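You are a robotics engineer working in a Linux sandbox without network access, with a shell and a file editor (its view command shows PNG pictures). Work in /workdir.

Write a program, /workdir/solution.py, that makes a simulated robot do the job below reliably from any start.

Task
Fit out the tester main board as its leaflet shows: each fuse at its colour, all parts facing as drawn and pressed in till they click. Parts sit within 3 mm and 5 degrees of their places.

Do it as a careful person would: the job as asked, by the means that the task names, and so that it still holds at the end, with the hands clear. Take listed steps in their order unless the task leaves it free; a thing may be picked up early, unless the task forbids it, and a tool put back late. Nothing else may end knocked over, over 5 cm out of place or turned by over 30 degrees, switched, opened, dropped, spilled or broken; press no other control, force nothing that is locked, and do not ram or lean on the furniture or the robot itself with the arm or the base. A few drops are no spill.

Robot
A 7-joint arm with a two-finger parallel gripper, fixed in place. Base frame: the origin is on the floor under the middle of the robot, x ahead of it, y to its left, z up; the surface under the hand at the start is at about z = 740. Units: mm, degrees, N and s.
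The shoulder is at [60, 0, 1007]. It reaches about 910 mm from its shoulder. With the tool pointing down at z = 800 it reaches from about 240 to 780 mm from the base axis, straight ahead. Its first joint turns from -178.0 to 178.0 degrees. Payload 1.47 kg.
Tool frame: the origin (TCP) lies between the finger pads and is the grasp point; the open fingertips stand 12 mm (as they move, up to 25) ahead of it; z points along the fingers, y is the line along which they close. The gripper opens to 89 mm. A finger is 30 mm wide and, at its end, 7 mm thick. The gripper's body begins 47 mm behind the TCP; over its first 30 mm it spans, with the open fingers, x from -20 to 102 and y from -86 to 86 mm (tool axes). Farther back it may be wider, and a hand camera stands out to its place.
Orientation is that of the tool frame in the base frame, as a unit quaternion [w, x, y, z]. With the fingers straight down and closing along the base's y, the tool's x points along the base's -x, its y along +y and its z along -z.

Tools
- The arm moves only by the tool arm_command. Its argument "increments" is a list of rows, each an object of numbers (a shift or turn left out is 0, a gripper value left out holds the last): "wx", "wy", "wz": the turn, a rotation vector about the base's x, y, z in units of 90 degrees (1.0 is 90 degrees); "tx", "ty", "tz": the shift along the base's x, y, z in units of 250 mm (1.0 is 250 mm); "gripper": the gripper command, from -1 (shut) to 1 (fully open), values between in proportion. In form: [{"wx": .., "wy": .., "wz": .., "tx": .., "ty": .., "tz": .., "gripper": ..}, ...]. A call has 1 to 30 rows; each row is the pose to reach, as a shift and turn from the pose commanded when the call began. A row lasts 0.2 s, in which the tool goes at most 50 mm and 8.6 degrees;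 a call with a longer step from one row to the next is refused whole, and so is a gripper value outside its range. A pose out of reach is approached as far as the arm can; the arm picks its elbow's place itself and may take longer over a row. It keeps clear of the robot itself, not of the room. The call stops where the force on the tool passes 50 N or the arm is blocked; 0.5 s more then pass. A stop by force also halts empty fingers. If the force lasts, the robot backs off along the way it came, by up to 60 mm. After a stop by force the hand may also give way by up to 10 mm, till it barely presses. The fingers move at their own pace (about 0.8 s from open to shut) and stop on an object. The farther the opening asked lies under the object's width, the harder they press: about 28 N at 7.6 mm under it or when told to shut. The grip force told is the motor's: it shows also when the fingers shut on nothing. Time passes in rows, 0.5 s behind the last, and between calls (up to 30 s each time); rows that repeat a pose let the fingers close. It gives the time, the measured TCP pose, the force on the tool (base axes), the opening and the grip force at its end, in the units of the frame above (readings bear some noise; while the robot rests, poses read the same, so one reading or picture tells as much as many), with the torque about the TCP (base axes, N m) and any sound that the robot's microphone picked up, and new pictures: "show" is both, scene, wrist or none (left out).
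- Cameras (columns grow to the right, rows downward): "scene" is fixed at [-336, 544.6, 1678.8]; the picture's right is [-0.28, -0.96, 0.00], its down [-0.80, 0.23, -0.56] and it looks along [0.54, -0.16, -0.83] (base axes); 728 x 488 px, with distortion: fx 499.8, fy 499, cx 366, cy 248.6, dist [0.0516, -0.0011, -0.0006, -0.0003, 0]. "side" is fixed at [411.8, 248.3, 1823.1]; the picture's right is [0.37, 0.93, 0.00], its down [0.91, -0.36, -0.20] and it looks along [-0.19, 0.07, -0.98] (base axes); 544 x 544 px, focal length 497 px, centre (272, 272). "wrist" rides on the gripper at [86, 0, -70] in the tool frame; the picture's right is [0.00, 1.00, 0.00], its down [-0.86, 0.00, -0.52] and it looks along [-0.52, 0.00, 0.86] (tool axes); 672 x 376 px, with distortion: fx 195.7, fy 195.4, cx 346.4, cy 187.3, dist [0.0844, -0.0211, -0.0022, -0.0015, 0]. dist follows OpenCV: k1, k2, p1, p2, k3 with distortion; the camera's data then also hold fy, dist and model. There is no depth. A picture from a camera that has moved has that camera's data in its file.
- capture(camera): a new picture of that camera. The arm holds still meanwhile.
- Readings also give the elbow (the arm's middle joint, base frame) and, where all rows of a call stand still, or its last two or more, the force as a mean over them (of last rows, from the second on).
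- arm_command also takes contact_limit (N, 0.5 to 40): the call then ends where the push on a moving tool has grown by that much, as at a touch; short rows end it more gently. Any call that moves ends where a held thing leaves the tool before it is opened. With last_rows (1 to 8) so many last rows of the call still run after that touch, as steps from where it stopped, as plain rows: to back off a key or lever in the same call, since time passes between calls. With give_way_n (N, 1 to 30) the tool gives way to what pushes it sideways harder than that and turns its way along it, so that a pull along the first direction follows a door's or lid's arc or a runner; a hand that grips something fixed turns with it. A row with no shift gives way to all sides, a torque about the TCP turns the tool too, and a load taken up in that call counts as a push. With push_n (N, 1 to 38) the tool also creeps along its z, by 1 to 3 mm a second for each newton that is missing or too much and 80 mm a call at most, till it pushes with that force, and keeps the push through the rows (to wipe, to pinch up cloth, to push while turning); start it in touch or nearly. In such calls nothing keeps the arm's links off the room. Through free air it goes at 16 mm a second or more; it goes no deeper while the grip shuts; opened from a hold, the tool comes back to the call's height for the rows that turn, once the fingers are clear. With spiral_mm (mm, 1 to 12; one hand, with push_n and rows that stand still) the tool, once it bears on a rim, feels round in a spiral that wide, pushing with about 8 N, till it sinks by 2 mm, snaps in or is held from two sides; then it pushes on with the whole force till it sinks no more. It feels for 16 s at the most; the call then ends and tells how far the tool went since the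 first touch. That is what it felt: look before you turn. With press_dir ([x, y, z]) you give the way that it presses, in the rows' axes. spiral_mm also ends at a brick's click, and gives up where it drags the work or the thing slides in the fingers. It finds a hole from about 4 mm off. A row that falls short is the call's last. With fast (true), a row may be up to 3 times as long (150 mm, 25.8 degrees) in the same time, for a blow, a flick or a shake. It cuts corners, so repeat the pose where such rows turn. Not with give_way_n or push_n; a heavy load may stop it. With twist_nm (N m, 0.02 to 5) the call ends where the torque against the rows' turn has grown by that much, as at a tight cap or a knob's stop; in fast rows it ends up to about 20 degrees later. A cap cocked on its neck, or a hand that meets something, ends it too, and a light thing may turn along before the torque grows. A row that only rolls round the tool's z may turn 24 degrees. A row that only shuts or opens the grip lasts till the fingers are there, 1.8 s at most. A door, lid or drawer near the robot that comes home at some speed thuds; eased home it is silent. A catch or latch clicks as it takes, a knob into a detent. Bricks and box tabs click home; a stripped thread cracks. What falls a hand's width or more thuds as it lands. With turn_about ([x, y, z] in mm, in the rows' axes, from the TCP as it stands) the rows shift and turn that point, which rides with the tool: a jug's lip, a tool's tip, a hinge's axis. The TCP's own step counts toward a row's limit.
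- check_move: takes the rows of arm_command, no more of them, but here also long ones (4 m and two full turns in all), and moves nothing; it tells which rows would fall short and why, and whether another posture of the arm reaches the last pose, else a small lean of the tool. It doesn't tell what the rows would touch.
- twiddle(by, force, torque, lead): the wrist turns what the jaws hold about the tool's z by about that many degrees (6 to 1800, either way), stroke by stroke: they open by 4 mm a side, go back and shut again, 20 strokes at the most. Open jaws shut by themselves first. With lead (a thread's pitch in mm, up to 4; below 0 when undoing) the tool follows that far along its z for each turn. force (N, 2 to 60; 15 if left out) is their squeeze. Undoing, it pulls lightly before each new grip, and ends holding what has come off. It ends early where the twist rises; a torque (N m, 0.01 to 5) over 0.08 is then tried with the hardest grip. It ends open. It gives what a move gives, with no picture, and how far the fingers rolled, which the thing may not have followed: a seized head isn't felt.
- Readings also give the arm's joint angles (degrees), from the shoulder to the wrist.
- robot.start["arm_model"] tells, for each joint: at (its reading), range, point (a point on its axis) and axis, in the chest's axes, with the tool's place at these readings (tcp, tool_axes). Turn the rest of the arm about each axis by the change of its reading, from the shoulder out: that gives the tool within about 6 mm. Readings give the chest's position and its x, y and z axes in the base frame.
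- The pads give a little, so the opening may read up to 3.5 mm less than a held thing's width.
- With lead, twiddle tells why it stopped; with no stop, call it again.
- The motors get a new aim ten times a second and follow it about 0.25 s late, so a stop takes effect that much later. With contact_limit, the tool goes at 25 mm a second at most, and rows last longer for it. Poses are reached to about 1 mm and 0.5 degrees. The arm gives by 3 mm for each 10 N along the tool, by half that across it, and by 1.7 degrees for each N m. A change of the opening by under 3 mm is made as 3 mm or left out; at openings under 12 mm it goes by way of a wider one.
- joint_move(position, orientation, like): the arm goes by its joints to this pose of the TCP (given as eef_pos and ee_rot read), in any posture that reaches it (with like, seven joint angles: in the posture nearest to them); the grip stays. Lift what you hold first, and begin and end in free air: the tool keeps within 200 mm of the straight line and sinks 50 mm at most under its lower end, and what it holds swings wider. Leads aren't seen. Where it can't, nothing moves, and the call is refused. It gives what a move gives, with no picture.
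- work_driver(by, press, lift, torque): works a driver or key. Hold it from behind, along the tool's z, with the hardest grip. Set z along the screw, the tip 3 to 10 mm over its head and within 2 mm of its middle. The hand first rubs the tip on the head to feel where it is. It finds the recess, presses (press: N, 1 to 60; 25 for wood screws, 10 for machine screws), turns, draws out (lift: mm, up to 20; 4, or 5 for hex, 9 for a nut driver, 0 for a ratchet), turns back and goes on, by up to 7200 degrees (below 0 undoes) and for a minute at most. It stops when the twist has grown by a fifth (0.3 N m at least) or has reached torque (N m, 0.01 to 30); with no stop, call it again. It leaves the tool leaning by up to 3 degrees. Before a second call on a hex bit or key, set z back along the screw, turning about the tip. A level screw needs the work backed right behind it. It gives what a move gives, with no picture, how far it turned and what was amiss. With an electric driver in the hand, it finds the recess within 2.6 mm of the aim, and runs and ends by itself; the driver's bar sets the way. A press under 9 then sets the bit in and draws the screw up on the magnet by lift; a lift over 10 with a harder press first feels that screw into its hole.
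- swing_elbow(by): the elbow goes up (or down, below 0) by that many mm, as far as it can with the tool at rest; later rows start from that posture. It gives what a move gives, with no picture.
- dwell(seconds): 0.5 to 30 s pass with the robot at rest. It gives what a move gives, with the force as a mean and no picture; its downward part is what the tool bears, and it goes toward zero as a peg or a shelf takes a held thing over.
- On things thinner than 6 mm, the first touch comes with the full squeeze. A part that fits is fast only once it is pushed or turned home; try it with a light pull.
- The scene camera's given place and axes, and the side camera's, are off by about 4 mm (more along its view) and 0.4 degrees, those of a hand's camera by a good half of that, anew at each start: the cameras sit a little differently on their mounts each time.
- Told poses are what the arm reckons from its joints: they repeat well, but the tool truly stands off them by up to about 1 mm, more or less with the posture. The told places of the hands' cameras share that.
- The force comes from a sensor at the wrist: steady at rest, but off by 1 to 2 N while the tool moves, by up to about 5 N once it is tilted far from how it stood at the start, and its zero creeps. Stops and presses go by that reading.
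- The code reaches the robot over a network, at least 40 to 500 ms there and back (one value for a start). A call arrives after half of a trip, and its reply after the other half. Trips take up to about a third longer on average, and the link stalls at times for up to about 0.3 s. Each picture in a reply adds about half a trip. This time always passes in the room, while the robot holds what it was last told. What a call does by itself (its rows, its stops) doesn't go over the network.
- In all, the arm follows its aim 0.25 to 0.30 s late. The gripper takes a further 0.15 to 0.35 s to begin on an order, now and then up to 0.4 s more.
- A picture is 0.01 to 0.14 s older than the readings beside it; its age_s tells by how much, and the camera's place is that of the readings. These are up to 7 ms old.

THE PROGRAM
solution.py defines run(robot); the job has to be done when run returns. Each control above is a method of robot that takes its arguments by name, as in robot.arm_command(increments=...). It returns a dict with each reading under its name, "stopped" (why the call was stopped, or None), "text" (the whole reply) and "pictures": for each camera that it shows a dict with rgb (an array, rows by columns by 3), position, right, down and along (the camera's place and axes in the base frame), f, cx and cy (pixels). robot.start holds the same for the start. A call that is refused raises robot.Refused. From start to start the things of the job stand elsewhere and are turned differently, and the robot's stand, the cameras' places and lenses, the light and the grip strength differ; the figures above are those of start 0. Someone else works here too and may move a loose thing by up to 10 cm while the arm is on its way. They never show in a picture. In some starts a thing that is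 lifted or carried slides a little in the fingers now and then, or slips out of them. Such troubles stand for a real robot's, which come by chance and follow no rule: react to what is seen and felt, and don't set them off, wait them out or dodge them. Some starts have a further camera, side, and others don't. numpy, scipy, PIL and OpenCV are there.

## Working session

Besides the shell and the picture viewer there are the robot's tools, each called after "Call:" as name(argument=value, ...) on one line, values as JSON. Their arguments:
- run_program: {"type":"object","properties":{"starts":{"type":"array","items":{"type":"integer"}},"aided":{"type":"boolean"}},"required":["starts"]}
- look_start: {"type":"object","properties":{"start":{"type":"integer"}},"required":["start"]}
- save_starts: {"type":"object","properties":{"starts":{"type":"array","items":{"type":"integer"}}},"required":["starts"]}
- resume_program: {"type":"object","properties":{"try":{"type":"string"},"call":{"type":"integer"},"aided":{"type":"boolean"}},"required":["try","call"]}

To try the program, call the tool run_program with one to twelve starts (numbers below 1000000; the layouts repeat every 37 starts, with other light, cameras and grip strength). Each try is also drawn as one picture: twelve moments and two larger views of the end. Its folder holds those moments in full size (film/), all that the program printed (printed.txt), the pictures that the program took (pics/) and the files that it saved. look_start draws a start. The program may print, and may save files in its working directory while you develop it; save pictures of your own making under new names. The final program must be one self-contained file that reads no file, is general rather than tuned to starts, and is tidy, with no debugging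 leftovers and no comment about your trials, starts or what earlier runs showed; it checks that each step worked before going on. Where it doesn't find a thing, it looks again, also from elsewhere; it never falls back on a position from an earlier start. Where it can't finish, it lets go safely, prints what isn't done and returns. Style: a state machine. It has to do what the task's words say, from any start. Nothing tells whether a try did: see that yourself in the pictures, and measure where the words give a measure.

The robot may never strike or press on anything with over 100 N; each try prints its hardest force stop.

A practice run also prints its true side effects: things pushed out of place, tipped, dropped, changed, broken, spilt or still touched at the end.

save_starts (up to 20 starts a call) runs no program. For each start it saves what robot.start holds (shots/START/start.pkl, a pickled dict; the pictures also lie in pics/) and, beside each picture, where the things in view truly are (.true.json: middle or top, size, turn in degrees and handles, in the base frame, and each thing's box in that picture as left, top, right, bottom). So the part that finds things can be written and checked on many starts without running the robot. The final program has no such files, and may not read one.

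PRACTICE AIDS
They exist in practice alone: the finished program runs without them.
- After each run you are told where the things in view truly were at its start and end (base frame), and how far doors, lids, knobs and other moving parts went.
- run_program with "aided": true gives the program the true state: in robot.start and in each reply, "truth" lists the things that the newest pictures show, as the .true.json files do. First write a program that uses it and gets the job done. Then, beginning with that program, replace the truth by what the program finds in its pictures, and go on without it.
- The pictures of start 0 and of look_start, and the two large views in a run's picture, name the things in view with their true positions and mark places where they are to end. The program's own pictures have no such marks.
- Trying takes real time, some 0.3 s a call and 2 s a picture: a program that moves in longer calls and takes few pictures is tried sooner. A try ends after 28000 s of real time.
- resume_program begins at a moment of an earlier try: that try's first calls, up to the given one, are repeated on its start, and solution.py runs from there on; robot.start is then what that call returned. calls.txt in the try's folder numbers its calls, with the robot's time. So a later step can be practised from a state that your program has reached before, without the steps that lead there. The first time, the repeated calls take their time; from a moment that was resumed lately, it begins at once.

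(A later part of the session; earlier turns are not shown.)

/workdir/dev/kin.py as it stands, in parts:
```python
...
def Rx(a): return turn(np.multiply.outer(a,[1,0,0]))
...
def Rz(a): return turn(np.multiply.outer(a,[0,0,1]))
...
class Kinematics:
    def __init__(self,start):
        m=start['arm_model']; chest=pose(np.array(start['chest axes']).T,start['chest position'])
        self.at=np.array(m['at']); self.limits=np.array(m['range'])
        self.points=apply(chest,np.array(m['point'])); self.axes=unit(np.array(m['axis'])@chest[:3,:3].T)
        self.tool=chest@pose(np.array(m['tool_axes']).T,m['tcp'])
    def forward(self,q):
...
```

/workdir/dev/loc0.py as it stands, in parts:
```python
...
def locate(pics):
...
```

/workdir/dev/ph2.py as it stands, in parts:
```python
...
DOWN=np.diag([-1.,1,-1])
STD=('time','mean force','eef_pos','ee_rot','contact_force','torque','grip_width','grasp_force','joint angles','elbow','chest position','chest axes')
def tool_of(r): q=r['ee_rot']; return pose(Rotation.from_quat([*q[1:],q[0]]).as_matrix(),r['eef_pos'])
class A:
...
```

View /tmp/a.png

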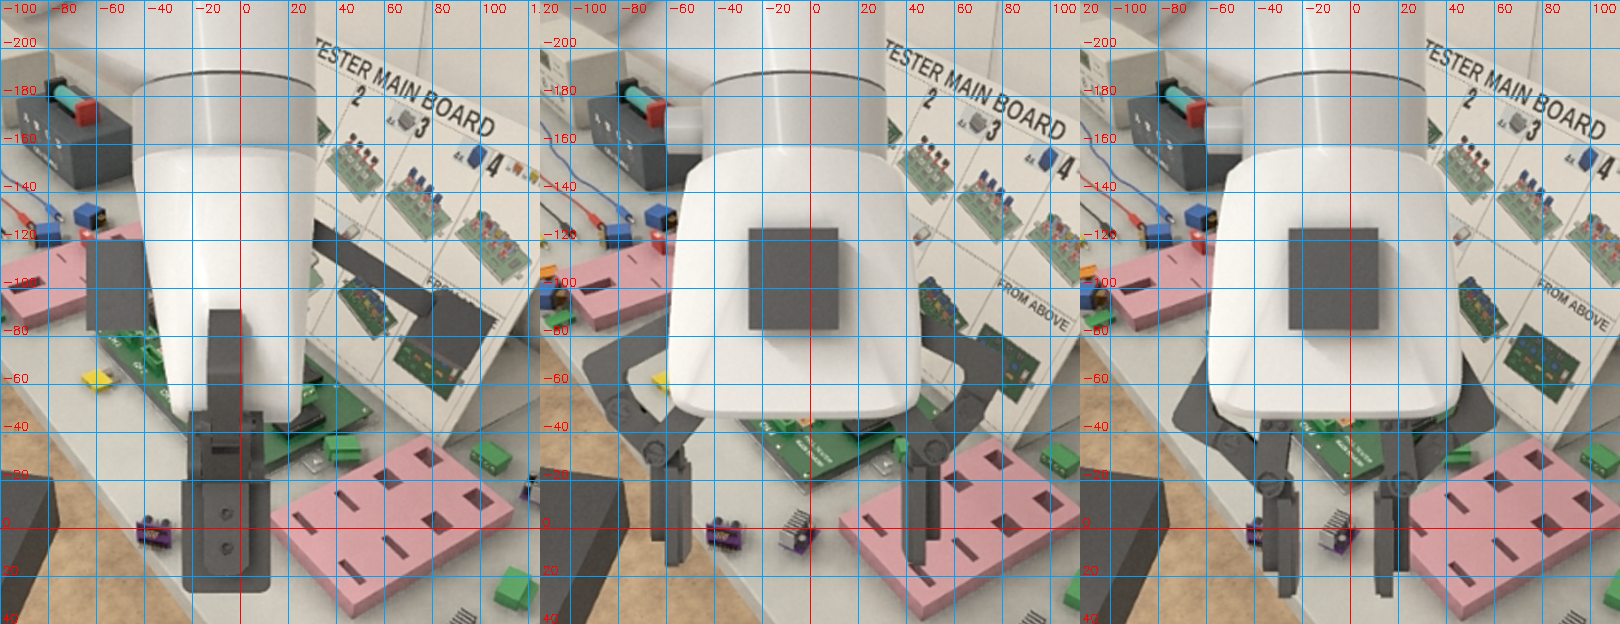

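```bash
cd /workdir; cat > src/10_math.py <<'EOF'
"""Fits out the tester main board: load modules, relays, fuses, terminal blocks, controller.

Lengths are in mm, angles in degrees, poses are 4 x 4 matrices. Once the board is found, all is
reckoned in the bench frame: origin in the middle of the board's top face, x along its rows,
y toward the leaflet, z up. A part's frame has the same axes when the part is seated; its
origin is in the middle of the face that then rests on the socket.
"""
import itertools
from functools import cached_property, lru_cache

import cv2
import numpy as np
from numpy.linalg import inv, norm
from scipy import ndimage
from scipy.spatial.transform import Rotation

X, Y, Z = np.eye(3)


# ---------------------------------------------------------------- geometry

def unit(v):
    return v / (norm(v, axis=-1, keepdims=True) + 1e-12)


def turn(w):
    """Rotation matrices of rotation vectors."""
    w = np.radians(np.asarray(w, float))
    a = norm(w, axis=-1)[..., None, None] + 1e-12
    k = np.cross(np.eye(3), w[..., None, :]) / a
    return np.eye(3) + np.sin(a) * k + (1 - np.cos(a)) * k @ k


def about(axis, angle):
    return turn(np.multiply.outer(angle, axis))


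def rotvec(R):
    return Rotation.from_matrix(R).as_rotvec(degrees=True)


def angle_between(A, B):
    """Angle between the orientations of poses."""
    trace = (A[..., :3, :3] * B[..., :3, :3]).sum((-1, -2))
    return np.degrees(np.arccos(np.clip((trace - 1) / 2, -1, 1)))


def pose(R=np.eye(3), p=(0, 0, 0)):
    R, p = np.asarray(R, float), np.asarray(p, float)
    T = np.zeros(np.broadcast_shapes(R.shape[:-2], p.shape[:-1]) + (4, 4))
    T[..., :3, :3], T[..., :3, 3], T[..., 3, 3] = R, p, 1
    return T


def apply(T, points):
    return points @ T[..., :3, :3].swapaxes(-1, -2) + T[..., None, :3, 3]


def lifted(T, height):
    return pose(p=np.multiply.outer(height, Z)) @ T


def nudged(T, change, pivot=(0, 0, 0)):
    """Poses shifted by change[:3] and turned by change[3:] about their own point `pivot`."""
    change = np.asarray(change, float)
    R = turn(change[..., 3:]) @ T[..., :3, :3]
    return pose(R, T[..., :3, 3] + change[..., :3] + (T[..., :3, :3] - R) @ pivot)


def grid(*axes):
    return np.stack(np.meshgrid(*axes, indexing="ij"), -1).reshape(-1, len(axes)).astype(float)

EOF
cat > src/40_arm.py <<'EOF'

# ---------------------------------------------------------------- the arm

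class Kinematics:
    """Forward and inverse kinematics for many postures at once, in any one frame."""

    def __init__(self, start, base):
        model = start["arm_model"]
        chest = base @ pose(np.array(start["chest axes"]).T, start["chest position"])
        self.zero, self.limits = np.array(model["at"]), np.array(model["range"])
        self.points = apply(chest, np.array(model["point"]))
        self.axes = unit(np.array(model["axis"]) @ chest[:3, :3].T)
        self.tool = chest @ pose(np.array(model["tool_axes"]).T, model["tcp"])
        self.chest, self.shoulder = chest, self.points[0]

    def forward(self, q):
        """Tool poses, and a point on each joint's axis and its direction."""
        R = turn((q - self.zero)[..., None] * self.axes)
        links = pose(R, self.points - (R @ self.points[:, :, None])[..., 0])
        for i in range(1, 7):
            links[:, i] = links[:, i - 1] @ links[:, i]
        points = apply(links, self.points[:, None])[:, :, 0]
        return links[:, 6] @ self.tool, points, (links[..., :3, :3] @ self.axes[:, :, None])[..., 0]

    def strain(self, q):
        """How awkward postures are, and the slope of that."""
        weight = np.array([0, 0, 1 / 60, 0, 1 / 110, 0, 1 / 250]) ** 2
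        over = (q - np.clip(q, self.limits[:, 0] + 25, self.limits[:, 1] - 25)) / 15
        return (weight * q * q + over ** 2).sum(1), 2 * weight * q + over / 7.5

    def solve(self, goal, q, steps=30, relax=True):
        """Postures that reach the goals, starting from q, and whether each does."""
        for left in range(steps, -1, -1):
            tool, points, axes = self.forward(q)
            spin = rotvec(goal[..., :3, :3] @ tool[:, :3, :3].swapaxes(1, 2))
            error = np.c_[(goal[..., :3, 3] - tool[:, :3, 3]) / 300, np.radians(spin)]
            if left == 0:
                return q, norm(error, axis=1) < 2e-3
            Jt = np.concatenate([np.cross(axes, tool[:, None, :3, 3] - points) / 300, axes], 2)
            J = Jt.swapaxes(1, 2)
            ease = np.clip(-150 * self.strain(q)[1], -10, 10) * (relax and left > 6)
            ease = np.radians(ease)[..., None]
            step = ease + Jt @ np.linalg.solve(J @ Jt + 1e-3 * np.eye(6), error[..., None] - J @ ease)
            step = np.degrees(step[..., 0])
            step /= np.maximum(1, abs(step).max(1, keepdims=True) / 25)
            q = np.clip(q + step, self.limits[:, 0] + 5, self.limits[:, 1] - 5)

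    def postures(self, goals):
        """Several postures for each goal, and their strain (infinite where one fails)."""
        seeds = np.array([[swing, 0, -swing, 90, twist, 60, roll] for roll in (-110, 0, 110)
                          for swing, twist in ((0, 0), (-25, 50), (25, -50))], float)
        wrist = (goals[:, :3, 3] - 200 * goals[:, :3, 2] - self.shoulder) @ self.chest[:3, :3]
        q = np.tile(seeds, (len(goals), 1, 1))
        q[..., 0] += np.degrees(np.arctan2(wrist[:, 1], wrist[:, 0]))[:, None]
        q, ok = self.solve(np.repeat(goals, len(seeds), 0), q.reshape(-1, 7))
        strain = np.where(ok, self.strain(q)[0], np.inf)
        return q.reshape(len(goals), -1, 7), strain.reshape(len(goals), -1)

EOF
cat > dev/collect.py <<'EOF'
from ph2 import *
from loc0 import locate
CAM=np.array([85.5,0,-70.35])
def views():
    out=[]
    R0=Rz(-90)@DOWN
    for y,xs in ((-120,range(-360,361,120)),(30,range(360,-361,-120))):
        for i,x in enumerate(xs): out.append(((x,y,205),(20 if i%2 else -20),25))
    out+=[((-60,0,150),90,0),((-60,-110,130),0,45),((60,-110,130),0,45),((60,0,150),-90,0),((0,40,170),0,0)]
    return [pose(Rz(yaw)@Rx(lean)@R0,np.array(e)-Rz(yaw)@Rx(lean)@R0@CAM) for e,yaw,lean in out]
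def run(robot):
    b=locate(robot.start['pictures'].values())
    a=A(robot,[b[1],b[2],754,b[3]]); log=[]
    for T in views():
        T=a.B@T
        for i in range(20):
            q,c=a.k.postures(T)
            if c.min()<2.5 and q[0][c.argmin()][3]<165: break
            d=unit((T[:3,3]-[60,0,0])*[1,1,0]); T[:3,3]+=d*(15 if np.linalg.norm(T[:2,3]-[60,0])<450 else -15)
        q,c=q[0],c[0]; c=c+(abs(q-a.last['joint angles']).max(1)/200)**2; q4=Rotation.from_matrix(T[:3,:3]).as_quat()
        try: a.last=robot.joint_move(position=T[:3,3].tolist(),orientation=[float(q4[3]),*map(float,q4[:3])],like=q[c.argmin()].tolist())
        except robot.Refused as e: print('refused',len(log),q[c.argmin()],str(e)[:60]); continue
        if a.last['stopped'] or abs(a.last['joint angles']-q[c.argmin()]).max()>8: print(len(log),a.last['stopped'],q[c.argmin()],a.last['joint angles'])
        r=robot.capture(camera='wrist'); log.append(dict(T=T,p=a.last['eef_pos'],q=a.last['ee_rot'],w=a.last['grip_width'],pic=r['pictures']['wrist'],keys=list(r)))
    pickle.dump(dict(board=b,log=log),open('survey.pkl','wb'))
EOF
cat > solution.py <<'EOF'
import sys; sys.path.insert(0,'/workdir/dev')
from collect import run
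EOF
cd dev; python3 -c "
from collect import *
for T in views(): print(T[:3,3],T[:3,0],T[:3,2])"
```

```text
[-376.3 -164.9  105.1] [0.3 0.9 0.4] [ 0.1  0.4 -0.9]
[-223.7 -164.9  105.1] [-0.3  0.9  0.4] [-0.1  0.4 -0.9]
[-136.3 -164.9  105.1] [0.3 0.9 0.4] [ 0.1  0.4 -0.9]
[  16.3 -164.9  105.1] [-0.3  0.9  0.4] [-0.1  0.4 -0.9]
[ 103.7 -164.9  105.1] [0.3 0.9 0.4] [ 0.1  0.4 -0.9]
[ 256.3 -164.9  105.1] [-0.3  0.9  0.4] [-0.1  0.4 -0.9]
[ 343.7 -164.9  105.1] [0.3 0.9 0.4] [ 0.1  0.4 -0.9]
[343.7 -14.9 105.1] [0.3 0.9 0.4] [ 0.1  0.4 -0.9]
[256.3 -14.9 105.1] [-0.3  0.9  0.4] [-0.1  0.4 -0.9]
[103.7 -14.9 105.1] [0.3 0.9 0.4] [ 0.1  0.4 -0.9]
[ 16.3 -14.9 105.1] [-0.3  0.9  0.4] [-0.1  0.4 -0.9]
[-136.3  -14.9  105.1] [0.3 0.9 0.4] [ 0.1  0.4 -0.9]
[-223.7  -14.9  105.1] [-0.3  0.9  0.4] [-0.1  0.4 -0.9]
[-376.3  -14.9  105.1] [0.3 0.9 0.4] [ 0.1  0.4 -0.9]
[25.5 -0.  79.7] [-1.  0.  0.] [ 0.  0. -1.]
[ -60.  -120.7   19.8] [-0.   0.7  0.7] [ 0.   0.7 -0.7]
[  60.  -120.7   19.8] [-0.   0.7  0.7] [ 0.   0.7 -0.7]
[-25.5  -0.   79.7] [1. 0. 0.] [ 0.  0. -1.]
[  0.  -45.5  99.7] [-0.  1.  0.] [ 0.  0. -1.]
```

```bash
cd /workdir; sed -i 's/((-60,-110,130),0,45),((60,-110,130),0,45)/((-60,-130,200),0,45),((60,-130,200),0,45)/; s/((-60,0,150),90,0)/((-60,0,165),90,0)/; s/((60,0,150),-90,0)/((60,0,165),-90,0)/' dev/collect.py
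```

```text
(no output)
```

Call:
run_program(starts=[0,1,2,4,6,9,10,12,13,20,21,24])

```text
start 0: the program ran to its end; ended at 65 s after 38 calls; force stops 0; side effects: none; picture: runs/011_start0/film.png
truly, at the start (base frame, mm): load module middle [226.0, 291.0, 754.0], turned 120.0 degrees; load module middle [549.0, 242.0, 754.0], turned 73.0 degrees; load module middle [547.0, 352.0, 754.0], turned -160.0 degrees; load module middle [479.0, 163.0, 754.0], turned -102.0 degrees; blue relay middle [114.0, 381.0, 751.0], turned -46.0 degrees; blue relay middle [-26.0, 624.0, 751.0], turned 116.0 degrees; blue relay middle [305.0, 516.0, 763.0], turned 45.0 degrees; blue relay middle [139.0, 436.0, 765.0], turned -117.0 degrees; green blade fuse middle [-35.0, 465.0, 744.0], turned 119.0 degrees; red blade fuse middle [45.0, 620.0, 765.0], turned -45.0 degrees; yellow blade fuse middle [20.0, 424.0, 744.0], turned 160.0 degrees; orange blade fuse middle [-66.0, 579.0, 744.0], turned 170.0 degrees; green terminal block middle [611.0, 292.0, 747.0], turned -37.0 degrees; green terminal block middle [220.0, 227.0, 747.0], turned -65.0 degrees; green terminal block middle [177.0, 355.0, 747.0], turned 172.0 degrees; green terminal block middle [392.0, 85.0, 747.0], turned -37.0 degrees
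truly, at the end (base frame, mm): load module middle [226.0, 291.0, 754.0], turned 120.0 degrees; load module middle [549.0, 242.0, 754.0], turned 73.0 degrees; load module middle [547.0, 352.0, 754.0], turned -160.0 degrees; load module middle [479.0, 163.0, 754.0], turned -102.0 degrees; blue relay middle [114.0, 381.0, 751.0], turned -46.0 degrees; blue relay middle [-26.0, 624.0, 751.0], turned 116.0 degrees; blue relay middle [305.0, 516.0, 763.0], turned 45.0 degrees; blue relay middle [139.0, 436.0, 765.0], turned -117.0 degrees; green blade fuse middle [-35.0, 465.0, 744.0], turned 119.0 degrees; red blade fuse middle [45.0, 620.0, 765.0], turned -45.0 degrees; yellow blade fuse middle [20.0, 424.0, 744.0], turned 160.0 degrees; orange blade fuse middle [-66.0, 579.0, 744.0], turned 170.0 degrees; green terminal block middle [611.0, 292.0, 747.0], turned -37.0 degrees; green terminal block middle [220.0, 227.0, 747.0], turned -65.0 degrees; green terminal block middle [177.0, 355.0, 747.0], turned 172.0 degrees; green terminal block middle [392.0, 85.0, 747.0], turned -37.0 degrees

start 1: the program ran to its end; ended at 50 s after 38 calls; force stops 0; side effects: none; picture: runs/011_start1/film.png
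truly, at the start (base frame, mm): load module middle [697.0, 373.0, 754.0], turned 45.0 degrees; load module middle [547.0, 410.0, 754.0], turned -148.0 degrees; load module middle [672.0, 245.0, 754.0], turned 60.0 degrees; load module middle [359.0, 380.0, 754.0], turned -124.0 degrees; blue relay middle [327.0, 783.0, 751.0], turned 78.0 degrees; blue relay middle [105.0, 677.0, 751.0], turned 135.0 degrees; blue relay middle [250.0, 495.0, 751.0], turned -10.0 degrees; blue relay middle [317.0, 633.0, 760.0], turned 172.0 degrees; green blade fuse middle [194.0, 531.0, 744.0], turned -30.0 degrees; red blade fuse middle [71.0, 651.0, 744.0], turned -45.0 degrees; yellow blade fuse middle [231.0, 646.0, 765.0], turned -45.0 degrees; orange blade fuse middle [172.0, 661.0, 765.0], turned -128.0 degrees; green terminal block middle [551.0, 169.0, 747.0], turned 85.0 degrees; green terminal block middle [465.0, 519.0, 768.0], turned 38.0 degrees; green terminal block middle [389.0, 316.0, 747.0], turned 162.0 degrees; green terminal block middle [496.0, 389.0, 759.0], turned 142.0 degrees
truly, at the end (base frame, mm): load module middle [697.0, 373.0, 754.0], turned 45.0 degrees; load module middle [547.0, 410.0, 754.0], turned -148.0 degrees; load module middle [672.0, 245.0, 754.0], turned 60.0 degrees; load module middle [359.0, 380.0, 754.0], turned -124.0 degrees; blue relay middle [327.0, 783.0, 751.0], turned 78.0 degrees; blue relay middle [105.0, 677.0, 751.0], turned 135.0 degrees; blue relay middle [250.0, 495.0, 751.0], turned -10.0 degrees; blue relay middle [317.0, 633.0, 760.0], turned 172.0 degrees; green blade fuse middle [194.0, 531.0, 744.0], turned -30.0 degrees; red blade fuse middle [71.0, 651.0, 744.0], turned -45.0 degrees; yellow blade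 fuse middle [231.0, 646.0, 765.0], turned -45.0 degrees; orange blade fuse middle [172.0, 661.0, 765.0], turned -128.0 degrees; green terminal block middle [551.0, 169.0, 747.0], turned 85.0 degrees; green terminal block middle [465.0, 519.0, 768.0], turned 38.0 degrees; green terminal block middle [389.0, 316.0, 747.0], turned 162.0 degrees; green terminal block middle [496.0, 389.0, 759.0], turned 142.0 degrees
5 None [ 24.4  -1.9  -1.3 144.4  43.   24.4 -79.4] [37.5, -2.0, -14.2, 144.6, 42.6, 23.8, -79.3]
6 None [ 18.1   2.2  -0.4 144.5  20.1   9.1 -26.5] [34.4, 2.3, -16.5, 144.4, 21.2, 9.3, -27.1]

start 2: the program ran to its end; ended at 61 s after 38 calls; force stops 0; side effects: none; picture: runs/011_start2/film.png
truly, at the start (base frame, mm): load module middle [278.0, 296.0, 756.0], turned 51.0 degrees; load module middle [474.0, 362.0, 768.0], turned 29.0 degrees; load module middle [721.0, 257.0, 754.0], turned -79.0 degrees; load module middle [407.0, 284.0, 768.0], turned -167.0 degrees; blue relay middle [238.0, 365.0, 754.0], turned -47.0 degrees; blue relay middle [262.0, 539.0, 751.0], turned 88.0 degrees; blue relay middle [205.0, 361.0, 751.0], turned -35.0 degrees; blue relay middle [20.0, 554.0, 751.0], turned -64.0 degrees; green blade fuse middle [128.0, 401.0, 744.0], turned 64.0 degrees; red blade fuse middle [151.0, 585.0, 765.0], turned -45.0 degrees; yellow blade fuse middle [229.0, 498.0, 744.0], turned -65.0 degrees; orange blade fuse middle [140.0, 647.0, 744.0], turned -78.0 degrees; green terminal block middle [269.0, 255.0, 747.0], turned -23.0 degrees; green terminal block middle [637.0, 121.0, 747.0], turned 54.0 degrees; green terminal block middle [361.0, 237.0, 747.0], turned -103.0 degrees; green terminal block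 middle [442.0, 89.0, 747.0], turned 66.0 degrees
truly, at the end (base frame, mm): load module middle [278.0, 296.0, 756.0], turned 51.0 degrees; load module middle [474.0, 362.0, 768.0], turned 29.0 degrees; load module middle [721.0, 257.0, 754.0], turned -79.0 degrees; load module middle [407.0, 284.0, 768.0], turned -167.0 degrees; blue relay middle [238.0, 365.0, 754.0], turned -47.0 degrees; blue relay middle [262.0, 539.0, 751.0], turned 88.0 degrees; blue relay middle [205.0, 361.0, 751.0], turned -35.0 degrees; blue relay middle [20.0, 554.0, 751.0], turned -64.0 degrees; green blade fuse middle [128.0, 401.0, 744.0], turned 64.0 degrees; red blade fuse middle [151.0, 585.0, 765.0], turned -45.0 degrees; yellow blade fuse middle [229.0, 498.0, 744.0], turned -65.0 degrees; orange blade fuse middle [140.0, 647.0, 744.0], turned -78.0 degrees; green terminal block middle [269.0, 255.0, 747.0], turned -23.0 degrees; green terminal block middle [637.0, 121.0, 747.0], turned 54.0 degrees; green terminal block middle [361.0, 237.0, 747.0], turned -103.0 degrees; green terminal block middle [442.0, 89.0, 747.0], turned 66.0 degrees
10 None [ 50.6   1.3   2.  144.7  28.6  10.8 -39.4] [41.2, 1.5, 11.4, 144.7, 28.3, 10.7, -39.1]

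start 4: the program ran to its end; ended at 58 s after 38 calls; force stops 0; side effects: none; picture: runs/011_start4/film.png
truly, at the start (base frame, mm): load module middle [606.0, 351.0, 754.0], turned 141.0 degrees; load module middle [624.0, 298.0, 754.0], turned -102.0 degrees; load module middle [369.0, 297.0, 754.0], turned 70.0 degrees; load module middle [262.0, 313.0, 754.0], turned 177.0 degrees; blue relay middle [83.0, 486.0, 751.0], turned 178.0 degrees; blue relay middle [302.0, 503.0, 775.0], turned -158.0 degrees; blue relay middle [193.0, 784.0, 751.0], turned -152.0 degrees; blue relay middle [101.0, 767.0, 751.0], turned -88.0 degrees; green blade fuse middle [99.0, 584.0, 765.0], turned -45.0 degrees; red blade fuse middle [70.0, 744.0, 744.0], turned -45.0 degrees; yellow blade fuse middle [228.0, 614.0, 744.0], turned -122.0 degrees; orange blade fuse middle [54.0, 629.0, 765.0], turned -45.0 degrees; green terminal block middle [231.0, 374.0, 749.0], turned 104.0 degrees; green terminal block middle [198.0, 337.0, 747.0], turned -31.0 degrees; green terminal block middle [167.0, 411.0, 747.0], turned -119.0 degrees; green terminal block middle [436.0, 347.0, 747.0], turned 55.0 degrees
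truly, at the end (base frame, mm): load module middle [606.0, 351.0, 754.0], turned 141.0 degrees; load module middle [624.0, 298.0, 754.0], turned -102.0 degrees; load module middle [369.0, 297.0, 754.0], turned 70.0 degrees; load module middle [262.0, 313.0, 754.0], turned 177.0 degrees; blue relay middle [83.0, 486.0, 751.0], turned 178.0 degrees; blue relay middle [302.0, 503.0, 775.0], turned -158.0 degrees; blue relay middle [193.0, 784.0, 751.0], turned -152.0 degrees; blue relay middle [101.0, 767.0, 751.0], turned -88.0 degrees; green blade fuse middle [99.0, 584.0, 765.0], turned -45.0 degrees; red blade fuse middle [70.0, 744.0, 744.0], turned -45.0 degrees; yellow blade fuse middle [228.0, 614.0, 744.0], turned -122.0 degrees; orange blade fuse middle [54.0, 629.0, 765.0], turned -45.0 degrees; green terminal block middle [231.0, 374.0, 749.0], turned 104.0 degrees; green terminal block middle [198.0, 337.0, 747.0], turned -31.0 degrees; green terminal block middle [167.0, 411.0, 747.0], turned -119.0 degrees; green terminal block middle [436.0, 347.0, 747.0], turned 55.0 degrees
8 None [ 32.7  -0.2  -0.1 143.9  40.9  18.5 -66.4] [19.2, -0.1, 13.4, 143.9, 41.2, 18.4, -66.6]
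9 None [ 52.6   0.1   0.  143.4 -41.1  19.1  67.7] [29.4, 0.2, 23.3, 143.4, -41.3, 19.2, 67.9]

start 6: the program ran to its end; ended at 56 s after 38 calls; force stops 0; side effects: none; picture: runs/011_start6/film.png
truly, at the start (base frame, mm): load module middle [541.0, 192.0, 769.0], turned 105.0 degrees; load module middle [374.0, 24.0, 754.0], turned -161.0 degrees; load module middle [467.0, -161.0, 754.0], turned 1.0 degrees; load module middle [569.0, 11.0, 754.0], turned -105.0 degrees; blue relay middle [570.0, 324.0, 761.0], turned -158.0 degrees; blue relay middle [638.0, 522.0, 751.0], turned 78.0 degrees; blue relay middle [399.0, 265.0, 751.0], turned -151.0 degrees; blue relay middle [625.0, 191.0, 763.0], turned 66.0 degrees; green blade fuse middle [428.0, 323.0, 744.0], turned 51.0 degrees; red blade fuse middle [472.0, 505.0, 744.0], turned 154.0 degrees; yellow blade fuse middle [515.0, 343.0, 744.0], turned -167.0 degrees; orange blade fuse middle [414.0, 503.0, 744.0], turned -163.0 degrees; green terminal block middle [400.0, 90.0, 747.0], turned -119.0 degrees; green terminal block middle [538.0, 88.0, 768.0], turned -28.0 degrees; green terminal block middle [584.0, 251.0, 763.0], turned -2.0 degrees; green terminal block middle [555.0, -188.0, 747.0], turned -161.0 degrees
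truly, at the end (base frame, mm): load module middle [541.0, 192.0, 769.0], turned 105.0 degrees; load module middle [374.0, 24.0, 754.0], turned -161.0 degrees; load module middle [467.0, -161.0, 754.0], turned 1.0 degrees; load module middle [569.0, 11.0, 754.0], turned -105.0 degrees; blue relay middle [570.0, 324.0, 761.0], turned -158.0 degrees; blue relay middle [638.0, 522.0, 751.0], turned 78.0 degrees; blue relay middle [399.0, 265.0, 751.0], turned -151.0 degrees; blue relay middle [625.0, 191.0, 763.0], turned 66.0 degrees; green blade fuse middle [428.0, 323.0, 744.0], turned 51.0 degrees; red blade fuse middle [472.0, 505.0, 744.0], turned 154.0 degrees; yellow blade fuse middle [515.0, 343.0, 744.0], turned -167.0 degrees; orange blade fuse middle [414.0, 503.0, 744.0], turned -163.0 degrees; green terminal block middle [400.0, 90.0, 747.0], turned -119.0 degrees; green terminal block middle [538.0, 88.0, 768.0], turned -28.0 degrees; green terminal block middle [584.0, 251.0, 763.0], turned -2.0 degrees; green terminal block middle [555.0, -188.0, 747.0], turned -161.0 degrees
8 None [-12.4   2.6   1.1 140.1  41.   21.2 -70.7] [-26.9, 2.7, 15.7, 140.2, 40.3, 20.8, -70.3]
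9 None [  8.8   0.5  -0.4 143.7 -39.3  16.7  61.5] [-10.2, 0.6, 18.8, 143.5, -38.8, 17.1, 60.8]

start 9: the program ran to its end; ended at 60 s after 38 calls; force stops 0; side effects: none; picture: runs/011_start9/film.png
truly, at the start (base frame, mm): load module middle [513.0, -61.0, 754.0], turned 178.0 degrees; load module middle [295.0, 18.0, 754.0], turned -121.0 degrees; load module middle [388.0, -49.0, 752.0], turned 161.0 degrees; load module middle [327.0, -219.0, 754.0], turned -125.0 degrees; blue relay middle [304.0, 275.0, 751.0], turned 148.0 degrees; blue relay middle [323.0, 134.0, 754.0], turned -61.0 degrees; blue relay middle [301.0, 174.0, 751.0], turned 62.0 degrees; blue relay middle [337.0, 478.0, 754.0], turned 11.0 degrees; green blade fuse middle [383.0, 343.0, 765.0], turned -90.0 degrees; red blade fuse middle [405.0, 492.0, 744.0], turned -38.0 degrees; yellow blade fuse middle [369.0, 298.0, 744.0], turned 85.0 degrees; orange blade fuse middle [469.0, 397.0, 765.0], turned -1.0 degrees; green terminal block middle [548.0, -184.0, 747.0], turned 96.0 degrees; green terminal block middle [444.0, -225.0, 747.0], turned 78.0 degrees; green terminal block middle [288.0, -88.0, 747.0], turned 90.0 degrees; green terminal block middle [272.0, -144.0, 747.0], turned 0.0 degrees
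truly, at the end (base frame, mm): load module middle [513.0, -61.0, 754.0], turned 178.0 degrees; load module middle [295.0, 18.0, 754.0], turned -121.0 degrees; load module middle [388.0, -49.0, 752.0], turned 161.0 degrees; load module middle [327.0, -219.0, 754.0], turned -125.0 degrees; blue relay middle [304.0, 275.0, 751.0], turned 148.0 degrees; blue relay middle [323.0, 134.0, 754.0], turned -61.0 degrees; blue relay middle [301.0, 174.0, 751.0], turned 62.0 degrees; blue relay middle [337.0, 478.0, 754.0], turned 11.0 degrees; green blade fuse middle [383.0, 343.0, 765.0], turned -90.0 degrees; red blade fuse middle [405.0, 492.0, 744.0], turned -38.0 degrees; yellow blade fuse middle [369.0, 298.0, 744.0], turned 85.0 degrees; orange blade fuse middle [469.0, 397.0, 765.0], turned -1.0 degrees; green terminal block middle [548.0, -184.0, 747.0], turned 96.0 degrees; green terminal block middle [444.0, -225.0, 747.0], turned 78.0 degrees; green terminal block middle [288.0, -88.0, 747.0], turned 90.0 degrees; green terminal block middle [272.0, -144.0, 747.0], turned 0.0 degrees
12 None [ 46.8   3.7  -2.4 140.4 -35.5  15.2  54.1] [34.1, 4.0, 10.2, 140.0, -37.6, 15.9, 55.4]

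start 10: the program ran to its end; ended at 55 s after 38 calls; force stops 0; side effects: none; picture: runs/011_start10/film.png
truly, at the start (base frame, mm): load module middle [495.0, 404.0, 760.0], turned 3.0 degrees; load module middle [428.0, 151.0, 754.0], turned -141.0 degrees; load module middle [142.0, 386.0, 753.0], turned 18.0 degrees; load module middle [596.0, 251.0, 754.0], turned -51.0 degrees; blue relay middle [199.0, 746.0, 751.0], turned 5.0 degrees; blue relay middle [53.0, 736.0, 751.0], turned 155.0 degrees; blue relay middle [146.0, 551.0, 751.0], turned -109.0 degrees; blue relay middle [300.0, 593.0, 758.0], turned 45.0 degrees; green blade fuse middle [68.0, 455.0, 744.0], turned -145.0 degrees; red blade fuse middle [80.0, 655.0, 765.0], turned -45.0 degrees; yellow blade fuse middle [127.0, 482.0, 744.0], turned -120.0 degrees; orange blade fuse middle [-59.0, 616.0, 744.0], turned 7.0 degrees; green terminal block middle [516.0, 206.0, 747.0], turned 138.0 degrees; green terminal block middle [203.0, 337.0, 747.0], turned -110.0 degrees; green terminal block middle [372.0, 502.0, 761.0], turned -77.0 degrees; green terminal block middle [607.0, 399.0, 747.0], turned 80.0 degrees
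truly, at the end (base frame, mm): load module middle [495.0, 404.0, 760.0], turned 3.0 degrees; load module middle [428.0, 151.0, 754.0], turned -141.0 degrees; load module middle [142.0, 386.0, 753.0], turned 18.0 degrees; load module middle [596.0, 251.0, 754.0], turned -51.0 degrees; blue relay middle [199.0, 746.0, 751.0], turned 5.0 degrees; blue relay middle [53.0, 736.0, 751.0], turned 155.0 degrees; blue relay middle [146.0, 551.0, 751.0], turned -109.0 degrees; blue relay middle [300.0, 593.0, 758.0], turned 45.0 degrees; green blade fuse middle [68.0, 455.0, 744.0], turned -145.0 degrees; red blade fuse middle [80.0, 655.0, 765.0], turned -45.0 degrees; yellow blade fuse middle [127.0, 482.0, 744.0], turned -120.0 degrees; orange blade fuse middle [-59.0, 616.0, 744.0], turned 7.0 degrees; green terminal block middle [516.0, 206.0, 747.0], turned 138.0 degrees; green terminal block middle [203.0, 337.0, 747.0], turned -110.0 degrees; green terminal block middle [372.0, 502.0, 761.0], turned -77.0 degrees; green terminal block middle [607.0, 399.0, 747.0], turned 80.0 degrees
9 None [ 54.    2.2  -1.2 141.4 -39.5  18.   63.6] [43.8, 2.1, 8.9, 141.4, -39.8, 18.0, 63.8]

start 12: the program ran to its end; ended at 62 s after 38 calls; force stops 0; side effects: none; picture: runs/011_start12/film.png
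truly, at the start (base frame, mm): load module middle [350.0, -2.0, 754.0], turned 161.0 degrees; load module middle [303.0, -172.0, 754.0], turned -177.0 degrees; load module middle [270.0, 35.0, 754.0], turned -11.0 degrees; load module middle [584.0, -163.0, 754.0], turned 157.0 degrees; blue relay middle [467.0, 513.0, 751.0], turned -144.0 degrees; blue relay middle [391.0, 524.0, 751.0], turned -155.0 degrees; blue relay middle [588.0, 516.0, 751.0], turned -101.0 degrees; blue relay middle [286.0, 210.0, 751.0], turned 12.0 degrees; green blade fuse middle [383.0, 393.0, 765.0], turned -90.0 degrees; red blade fuse middle [420.0, 457.0, 765.0], turned -90.0 degrees; yellow blade fuse middle [306.0, 277.0, 744.0], turned -154.0 degrees; orange blade fuse middle [360.0, 514.0, 744.0], turned -54.0 degrees; green terminal block middle [596.0, -81.0, 747.0], turned -65.0 degrees; green terminal block middle [507.0, -206.0, 747.0], turned -38.0 degrees; green terminal block middle [355.0, 135.0, 761.0], turned -77.0 degrees; green terminal block middle [423.0, -186.0, 747.0], turned 2.0 degrees
truly, at the end (base frame, mm): load module middle [350.0, -2.0, 754.0], turned 161.0 degrees; load module middle [303.0, -172.0, 754.0], turned -177.0 degrees; load module middle [270.0, 35.0, 754.0], turned -11.0 degrees; load module middle [584.0, -163.0, 754.0], turned 157.0 degrees; blue relay middle [467.0, 513.0, 751.0], turned -144.0 degrees; blue relay middle [391.0, 524.0, 751.0], turned -155.0 degrees; blue relay middle [588.0, 516.0, 751.0], turned -101.0 degrees; blue relay middle [286.0, 210.0, 751.0], turned 12.0 degrees; green blade fuse middle [383.0, 393.0, 765.0], turned -90.0 degrees; red blade fuse middle [420.0, 457.0, 765.0], turned -90.0 degrees; yellow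 blade fuse middle [306.0, 277.0, 744.0], turned -154.0 degrees; orange blade fuse middle [360.0, 514.0, 744.0], turned -54.0 degrees; green terminal block middle [596.0, -81.0, 747.0], turned -65.0 degrees; green terminal block middle [507.0, -206.0, 747.0], turned -38.0 degrees; green terminal block middle [355.0, 135.0, 761.0], turned -77.0 degrees; green terminal block middle [423.0, -186.0, 747.0], turned 2.0 degrees

start 13: the program ran to its end; ended at 76 s after 38 calls; force stops 0; side effects: none; picture: runs/011_start13/film.png
truly, at the start (base frame, mm): load module middle [281.0, -87.0, 754.0], turned 93.0 degrees; load module middle [603.0, -199.0, 754.0], turned -114.0 degrees; load module middle [343.0, -103.0, 756.0], turned -130.0 degrees; load module middle [528.0, -300.0, 754.0], turned -132.0 degrees; blue relay middle [430.0, 94.0, 775.0], turned 180.0 degrees; blue relay middle [576.0, 405.0, 751.0], turned -44.0 degrees; blue relay middle [290.0, 137.0, 751.0], turned -130.0 degrees; blue relay middle [318.0, 30.0, 751.0], turned -44.0 degrees; green blade fuse middle [309.0, 310.0, 765.0], turned -167.0 degrees; red blade fuse middle [469.0, 405.0, 744.0], turned 10.0 degrees; yellow blade fuse middle [419.0, 287.0, 765.0], turned -81.0 degrees; orange blade fuse middle [322.0, 392.0, 744.0], turned 37.0 degrees; green terminal block middle [511.0, -23.0, 761.0], turned 35.0 degrees; green terminal block middle [302.0, -206.0, 747.0], turned -10.0 degrees; green terminal block middle [349.0, -309.0, 747.0], turned 136.0 degrees; green terminal block middle [379.0, -267.0, 747.0], turned -109.0 degrees
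truly, at the end (base frame, mm): load module middle [281.0, -87.0, 754.0], turned 93.0 degrees; load module middle [603.0, -199.0, 754.0], turned -114.0 degrees; load module middle [343.0, -103.0, 756.0], turned -130.0 degrees; load module middle [528.0, -300.0, 754.0], turned -132.0 degrees; blue relay middle [433.0, 92.0, 772.0], turned 177.0 degrees; blue relay middle [576.0, 405.0, 751.0], turned -44.0 degrees; blue relay middle [290.0, 137.0, 751.0], turned -130.0 degrees; blue relay middle [318.0, 30.0, 751.0], turned -44.0 degrees; green blade fuse middle [309.0, 310.0, 765.0], turned -167.0 degrees; red blade fuse middle [469.0, 405.0, 744.0], turned 10.0 degrees; yellow blade fuse middle [419.0, 287.0, 765.0], turned -81.0 degrees; orange blade fuse middle [322.0, 392.0, 744.0], turned 37.0 degrees; green terminal block middle [511.0, -23.0, 761.0], turned 35.0 degrees; green terminal block middle [302.0, -206.0, 747.0], turned -10.0 degrees; green terminal block middle [349.0, -309.0, 747.0], turned 136.0 degrees; green terminal block middle [379.0, -267.0, 747.0], turned -109.0 degrees

start 20: the program ran to its end; ended at 58 s after 38 calls; force stops 0; side effects: none; picture: runs/011_start20/film.png
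truly, at the start (base frame, mm): load module middle [447.0, 157.0, 754.0], turned 18.0 degrees; load module middle [636.0, 226.0, 754.0], turned -158.0 degrees; load module middle [296.0, 308.0, 754.0], turned -70.0 degrees; load module middle [498.0, 345.0, 752.0], turned 32.0 degrees; blue relay middle [173.0, 742.0, 751.0], turned 129.0 degrees; blue relay middle [377.0, 569.0, 765.0], turned -129.0 degrees; blue relay middle [277.0, 598.0, 756.0], turned -144.0 degrees; blue relay middle [297.0, 779.0, 751.0], turned -89.0 degrees; green blade fuse middle [138.0, 583.0, 765.0], turned 45.0 degrees; red blade fuse middle [151.0, 655.0, 765.0], turned -45.0 degrees; yellow blade fuse middle [256.0, 377.0, 744.0], turned -129.0 degrees; orange blade fuse middle [12.0, 607.0, 744.0], turned 30.0 degrees; green terminal block middle [659.0, 389.0, 747.0], turned -16.0 degrees; green terminal block middle [406.0, 370.0, 761.0], turned 122.0 degrees; green terminal block middle [543.0, 156.0, 747.0], turned -154.0 degrees; green terminal block middle [701.0, 319.0, 747.0], turned 69.0 degrees
truly, at the end (base frame, mm): load module middle [447.0, 157.0, 754.0], turned 18.0 degrees; load module middle [636.0, 226.0, 754.0], turned -158.0 degrees; load module middle [296.0, 308.0, 754.0], turned -70.0 degrees; load module middle [498.0, 345.0, 752.0], turned 32.0 degrees; blue relay middle [173.0, 742.0, 751.0], turned 129.0 degrees; blue relay middle [377.0, 569.0, 765.0], turned -129.0 degrees; blue relay middle [277.0, 598.0, 756.0], turned -144.0 degrees; blue relay middle [297.0, 779.0, 751.0], turned -89.0 degrees; green blade fuse middle [138.0, 583.0, 765.0], turned 45.0 degrees; red blade fuse middle [151.0, 655.0, 765.0], turned -45.0 degrees; yellow blade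 fuse middle [256.0, 377.0, 744.0], turned -129.0 degrees; orange blade fuse middle [12.0, 607.0, 744.0], turned 30.0 degrees; green terminal block middle [659.0, 389.0, 747.0], turned -16.0 degrees; green terminal block middle [406.0, 370.0, 761.0], turned 122.0 degrees; green terminal block middle [543.0, 156.0, 747.0], turned -154.0 degrees; green terminal block middle [701.0, 319.0, 747.0], turned 69.0 degrees
15 None [  78.1   -2.8   -9.2  149.8 -118.2   19.4  136.7] [69.4, -2.7, -0.3, 149.7, -117.7, 19.2, 136.5]

start 21: the program ran to its end; ended at 66 s after 38 calls; force stops 0; side effects: none; picture: runs/011_start21/film.png
truly, at the start (base frame, mm): load module middle [453.0, 297.0, 752.0], turned 55.0 degrees; load module middle [467.0, 336.0, 754.0], turned -49.0 degrees; load module middle [305.0, 199.0, 754.0], turned 111.0 degrees; load module middle [361.0, 271.0, 768.0], turned -69.0 degrees; blue relay middle [63.0, 392.0, 751.0], turned -33.0 degrees; blue relay middle [148.0, 345.0, 751.0], turned 52.0 degrees; blue relay middle [219.0, 309.0, 751.0], turned 13.0 degrees; blue relay middle [309.0, 367.0, 775.0], turned -101.0 degrees; green blade fuse middle [27.0, 489.0, 764.0], turned -166.0 degrees; red blade fuse middle [80.0, 585.0, 765.0], turned -45.0 degrees; yellow blade fuse middle [125.0, 540.0, 765.0], turned -45.0 degrees; orange blade fuse middle [58.0, 714.0, 744.0], turned 20.0 degrees; green terminal block middle [367.0, 77.0, 747.0], turned 127.0 degrees; green terminal block middle [379.0, 133.0, 747.0], turned 110.0 degrees; green terminal block middle [547.0, 149.0, 747.0], turned -47.0 degrees; green terminal block middle [562.0, 295.0, 747.0], turned -48.0 degrees
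truly, at the end (base frame, mm): load module middle [453.0, 297.0, 752.0], turned 55.0 degrees; load module middle [467.0, 336.0, 754.0], turned -49.0 degrees; load module middle [305.0, 199.0, 754.0], turned 111.0 degrees; load module middle [361.0, 271.0, 768.0], turned -69.0 degrees; blue relay middle [63.0, 392.0, 751.0], turned -33.0 degrees; blue relay middle [148.0, 345.0, 751.0], turned 52.0 degrees; blue relay middle [219.0, 309.0, 751.0], turned 13.0 degrees; blue relay middle [309.0, 367.0, 775.0], turned -101.0 degrees; green blade fuse middle [27.0, 489.0, 764.0], turned -166.0 degrees; red blade fuse middle [80.0, 585.0, 765.0], turned -45.0 degrees; yellow blade fuse middle [125.0, 540.0, 765.0], turned -45.0 degrees; orange blade fuse middle [58.0, 714.0, 744.0], turned 20.0 degrees; green terminal block middle [367.0, 77.0, 747.0], turned 127.0 degrees; green terminal block middle [379.0, 133.0, 747.0], turned 110.0 degrees; green terminal block middle [547.0, 149.0, 747.0], turned -47.0 degrees; green terminal block middle [562.0, 295.0, 747.0], turned -48.0 degrees

start 24: the program ran to its end; ended at 60 s after 38 calls; force stops 0; side effects: none; picture: runs/011_start24/film.png
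truly, at the start (base frame, mm): load module middle [576.0, 15.0, 754.0], turned -147.0 degrees; load module middle [400.0, 57.0, 754.0], turned 133.0 degrees; load module middle [474.0, 29.0, 754.0], turned 96.0 degrees; load module middle [482.0, 285.0, 768.0], turned -128.0 degrees; blue relay middle [244.0, 440.0, 756.0], turned 134.0 degrees; blue relay middle [295.0, 486.0, 751.0], turned 131.0 degrees; blue relay middle [179.0, 584.0, 751.0], turned -60.0 degrees; blue relay middle [88.0, 348.0, 751.0], turned 139.0 degrees; green blade fuse middle [171.0, 428.0, 765.0], turned -46.0 degrees; red blade fuse middle [130.0, 535.0, 744.0], turned -48.0 degrees; yellow blade fuse middle [104.0, 407.0, 764.0], turned 9.0 degrees; orange blade fuse middle [146.0, 658.0, 744.0], turned -94.0 degrees; green terminal block middle [533.0, 255.0, 747.0], turned 144.0 degrees; green terminal block middle [280.0, 217.0, 747.0], turned -64.0 degrees; green terminal block middle [685.0, 137.0, 747.0], turned 6.0 degrees; green terminal block middle [397.0, 220.0, 761.0], turned -127.0 degrees
truly, at the end (base frame, mm): load module middle [576.0, 15.0, 754.0], turned -147.0 degrees; load module middle [400.0, 57.0, 754.0], turned 133.0 degrees; load module middle [474.0, 29.0, 754.0], turned 96.0 degrees; load module middle [482.0, 285.0, 768.0], turned -128.0 degrees; blue relay middle [244.0, 440.0, 756.0], turned 134.0 degrees; blue relay middle [295.0, 486.0, 751.0], turned 131.0 degrees; blue relay middle [179.0, 584.0, 751.0], turned -60.0 degrees; blue relay middle [88.0, 348.0, 751.0], turned 139.0 degrees; green blade fuse middle [171.0, 428.0, 765.0], turned -46.0 degrees; red blade fuse middle [130.0, 535.0, 744.0], turned -48.0 degrees; yellow blade fuse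 middle [104.0, 407.0, 764.0], turned 9.0 degrees; orange blade fuse middle [146.0, 658.0, 744.0], turned -94.0 degrees; green terminal block middle [533.0, 255.0, 747.0], turned 144.0 degrees; green terminal block middle [280.0, 217.0, 747.0], turned -64.0 degrees; green terminal block middle [685.0, 137.0, 747.0], turned 6.0 degrees; green terminal block middle [397.0, 220.0, 761.0], turned -127.0 degrees
11 None [ 65.1  -1.3   1.  143.9 -43.   24.   78.7] [53.4, -1.4, 12.8, 144.0, -42.8, 23.8, 78.8]
```

```bash
cd /workdir/dev; python3 -c "
import pickle,numpy as np,cv2
ims=[]
for n,idx in ((4,(0,2,3,6)),(20,(7,9,12,13)),(13,(14,15,17,18))):
    d=pickle.load(open(f'../runs/011_start{n}/survey.pkl','rb')); print(d['log'][0]['keys'],list(d['log'][0]['pic']))
    ims+=[cv2.resize(d['log'][i]['pic']['rgb'],None,fx=.8,fy=.8,interpolation=cv2.INTER_AREA) for i in idx]
cv2.imwrite('/tmp/a.png',np.hstack([np.vstack(ims[i:i+4]) for i in range(0,12,4)])[...,::-1])"
```

```text
['stopped', 'text', 'taken', 'pictures'] ['position', 'right', 'down', 'along', 'f', 'cx', 'cy', 'fy', 'dist', 'model', 'age_s', 'rgb']
['stopped', 'text', 'taken', 'pictures'] ['position', 'right', 'down', 'along', 'f', 'cx', 'cy', 'fy', 'dist', 'model', 'age_s', 'rgb']
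['stopped', 'text', 'taken', 'pictures'] ['position', 'right', 'down', 'along', 'f', 'cx', 'cy', 'fy', 'dist', 'model', 'age_s', 'rgb']
```

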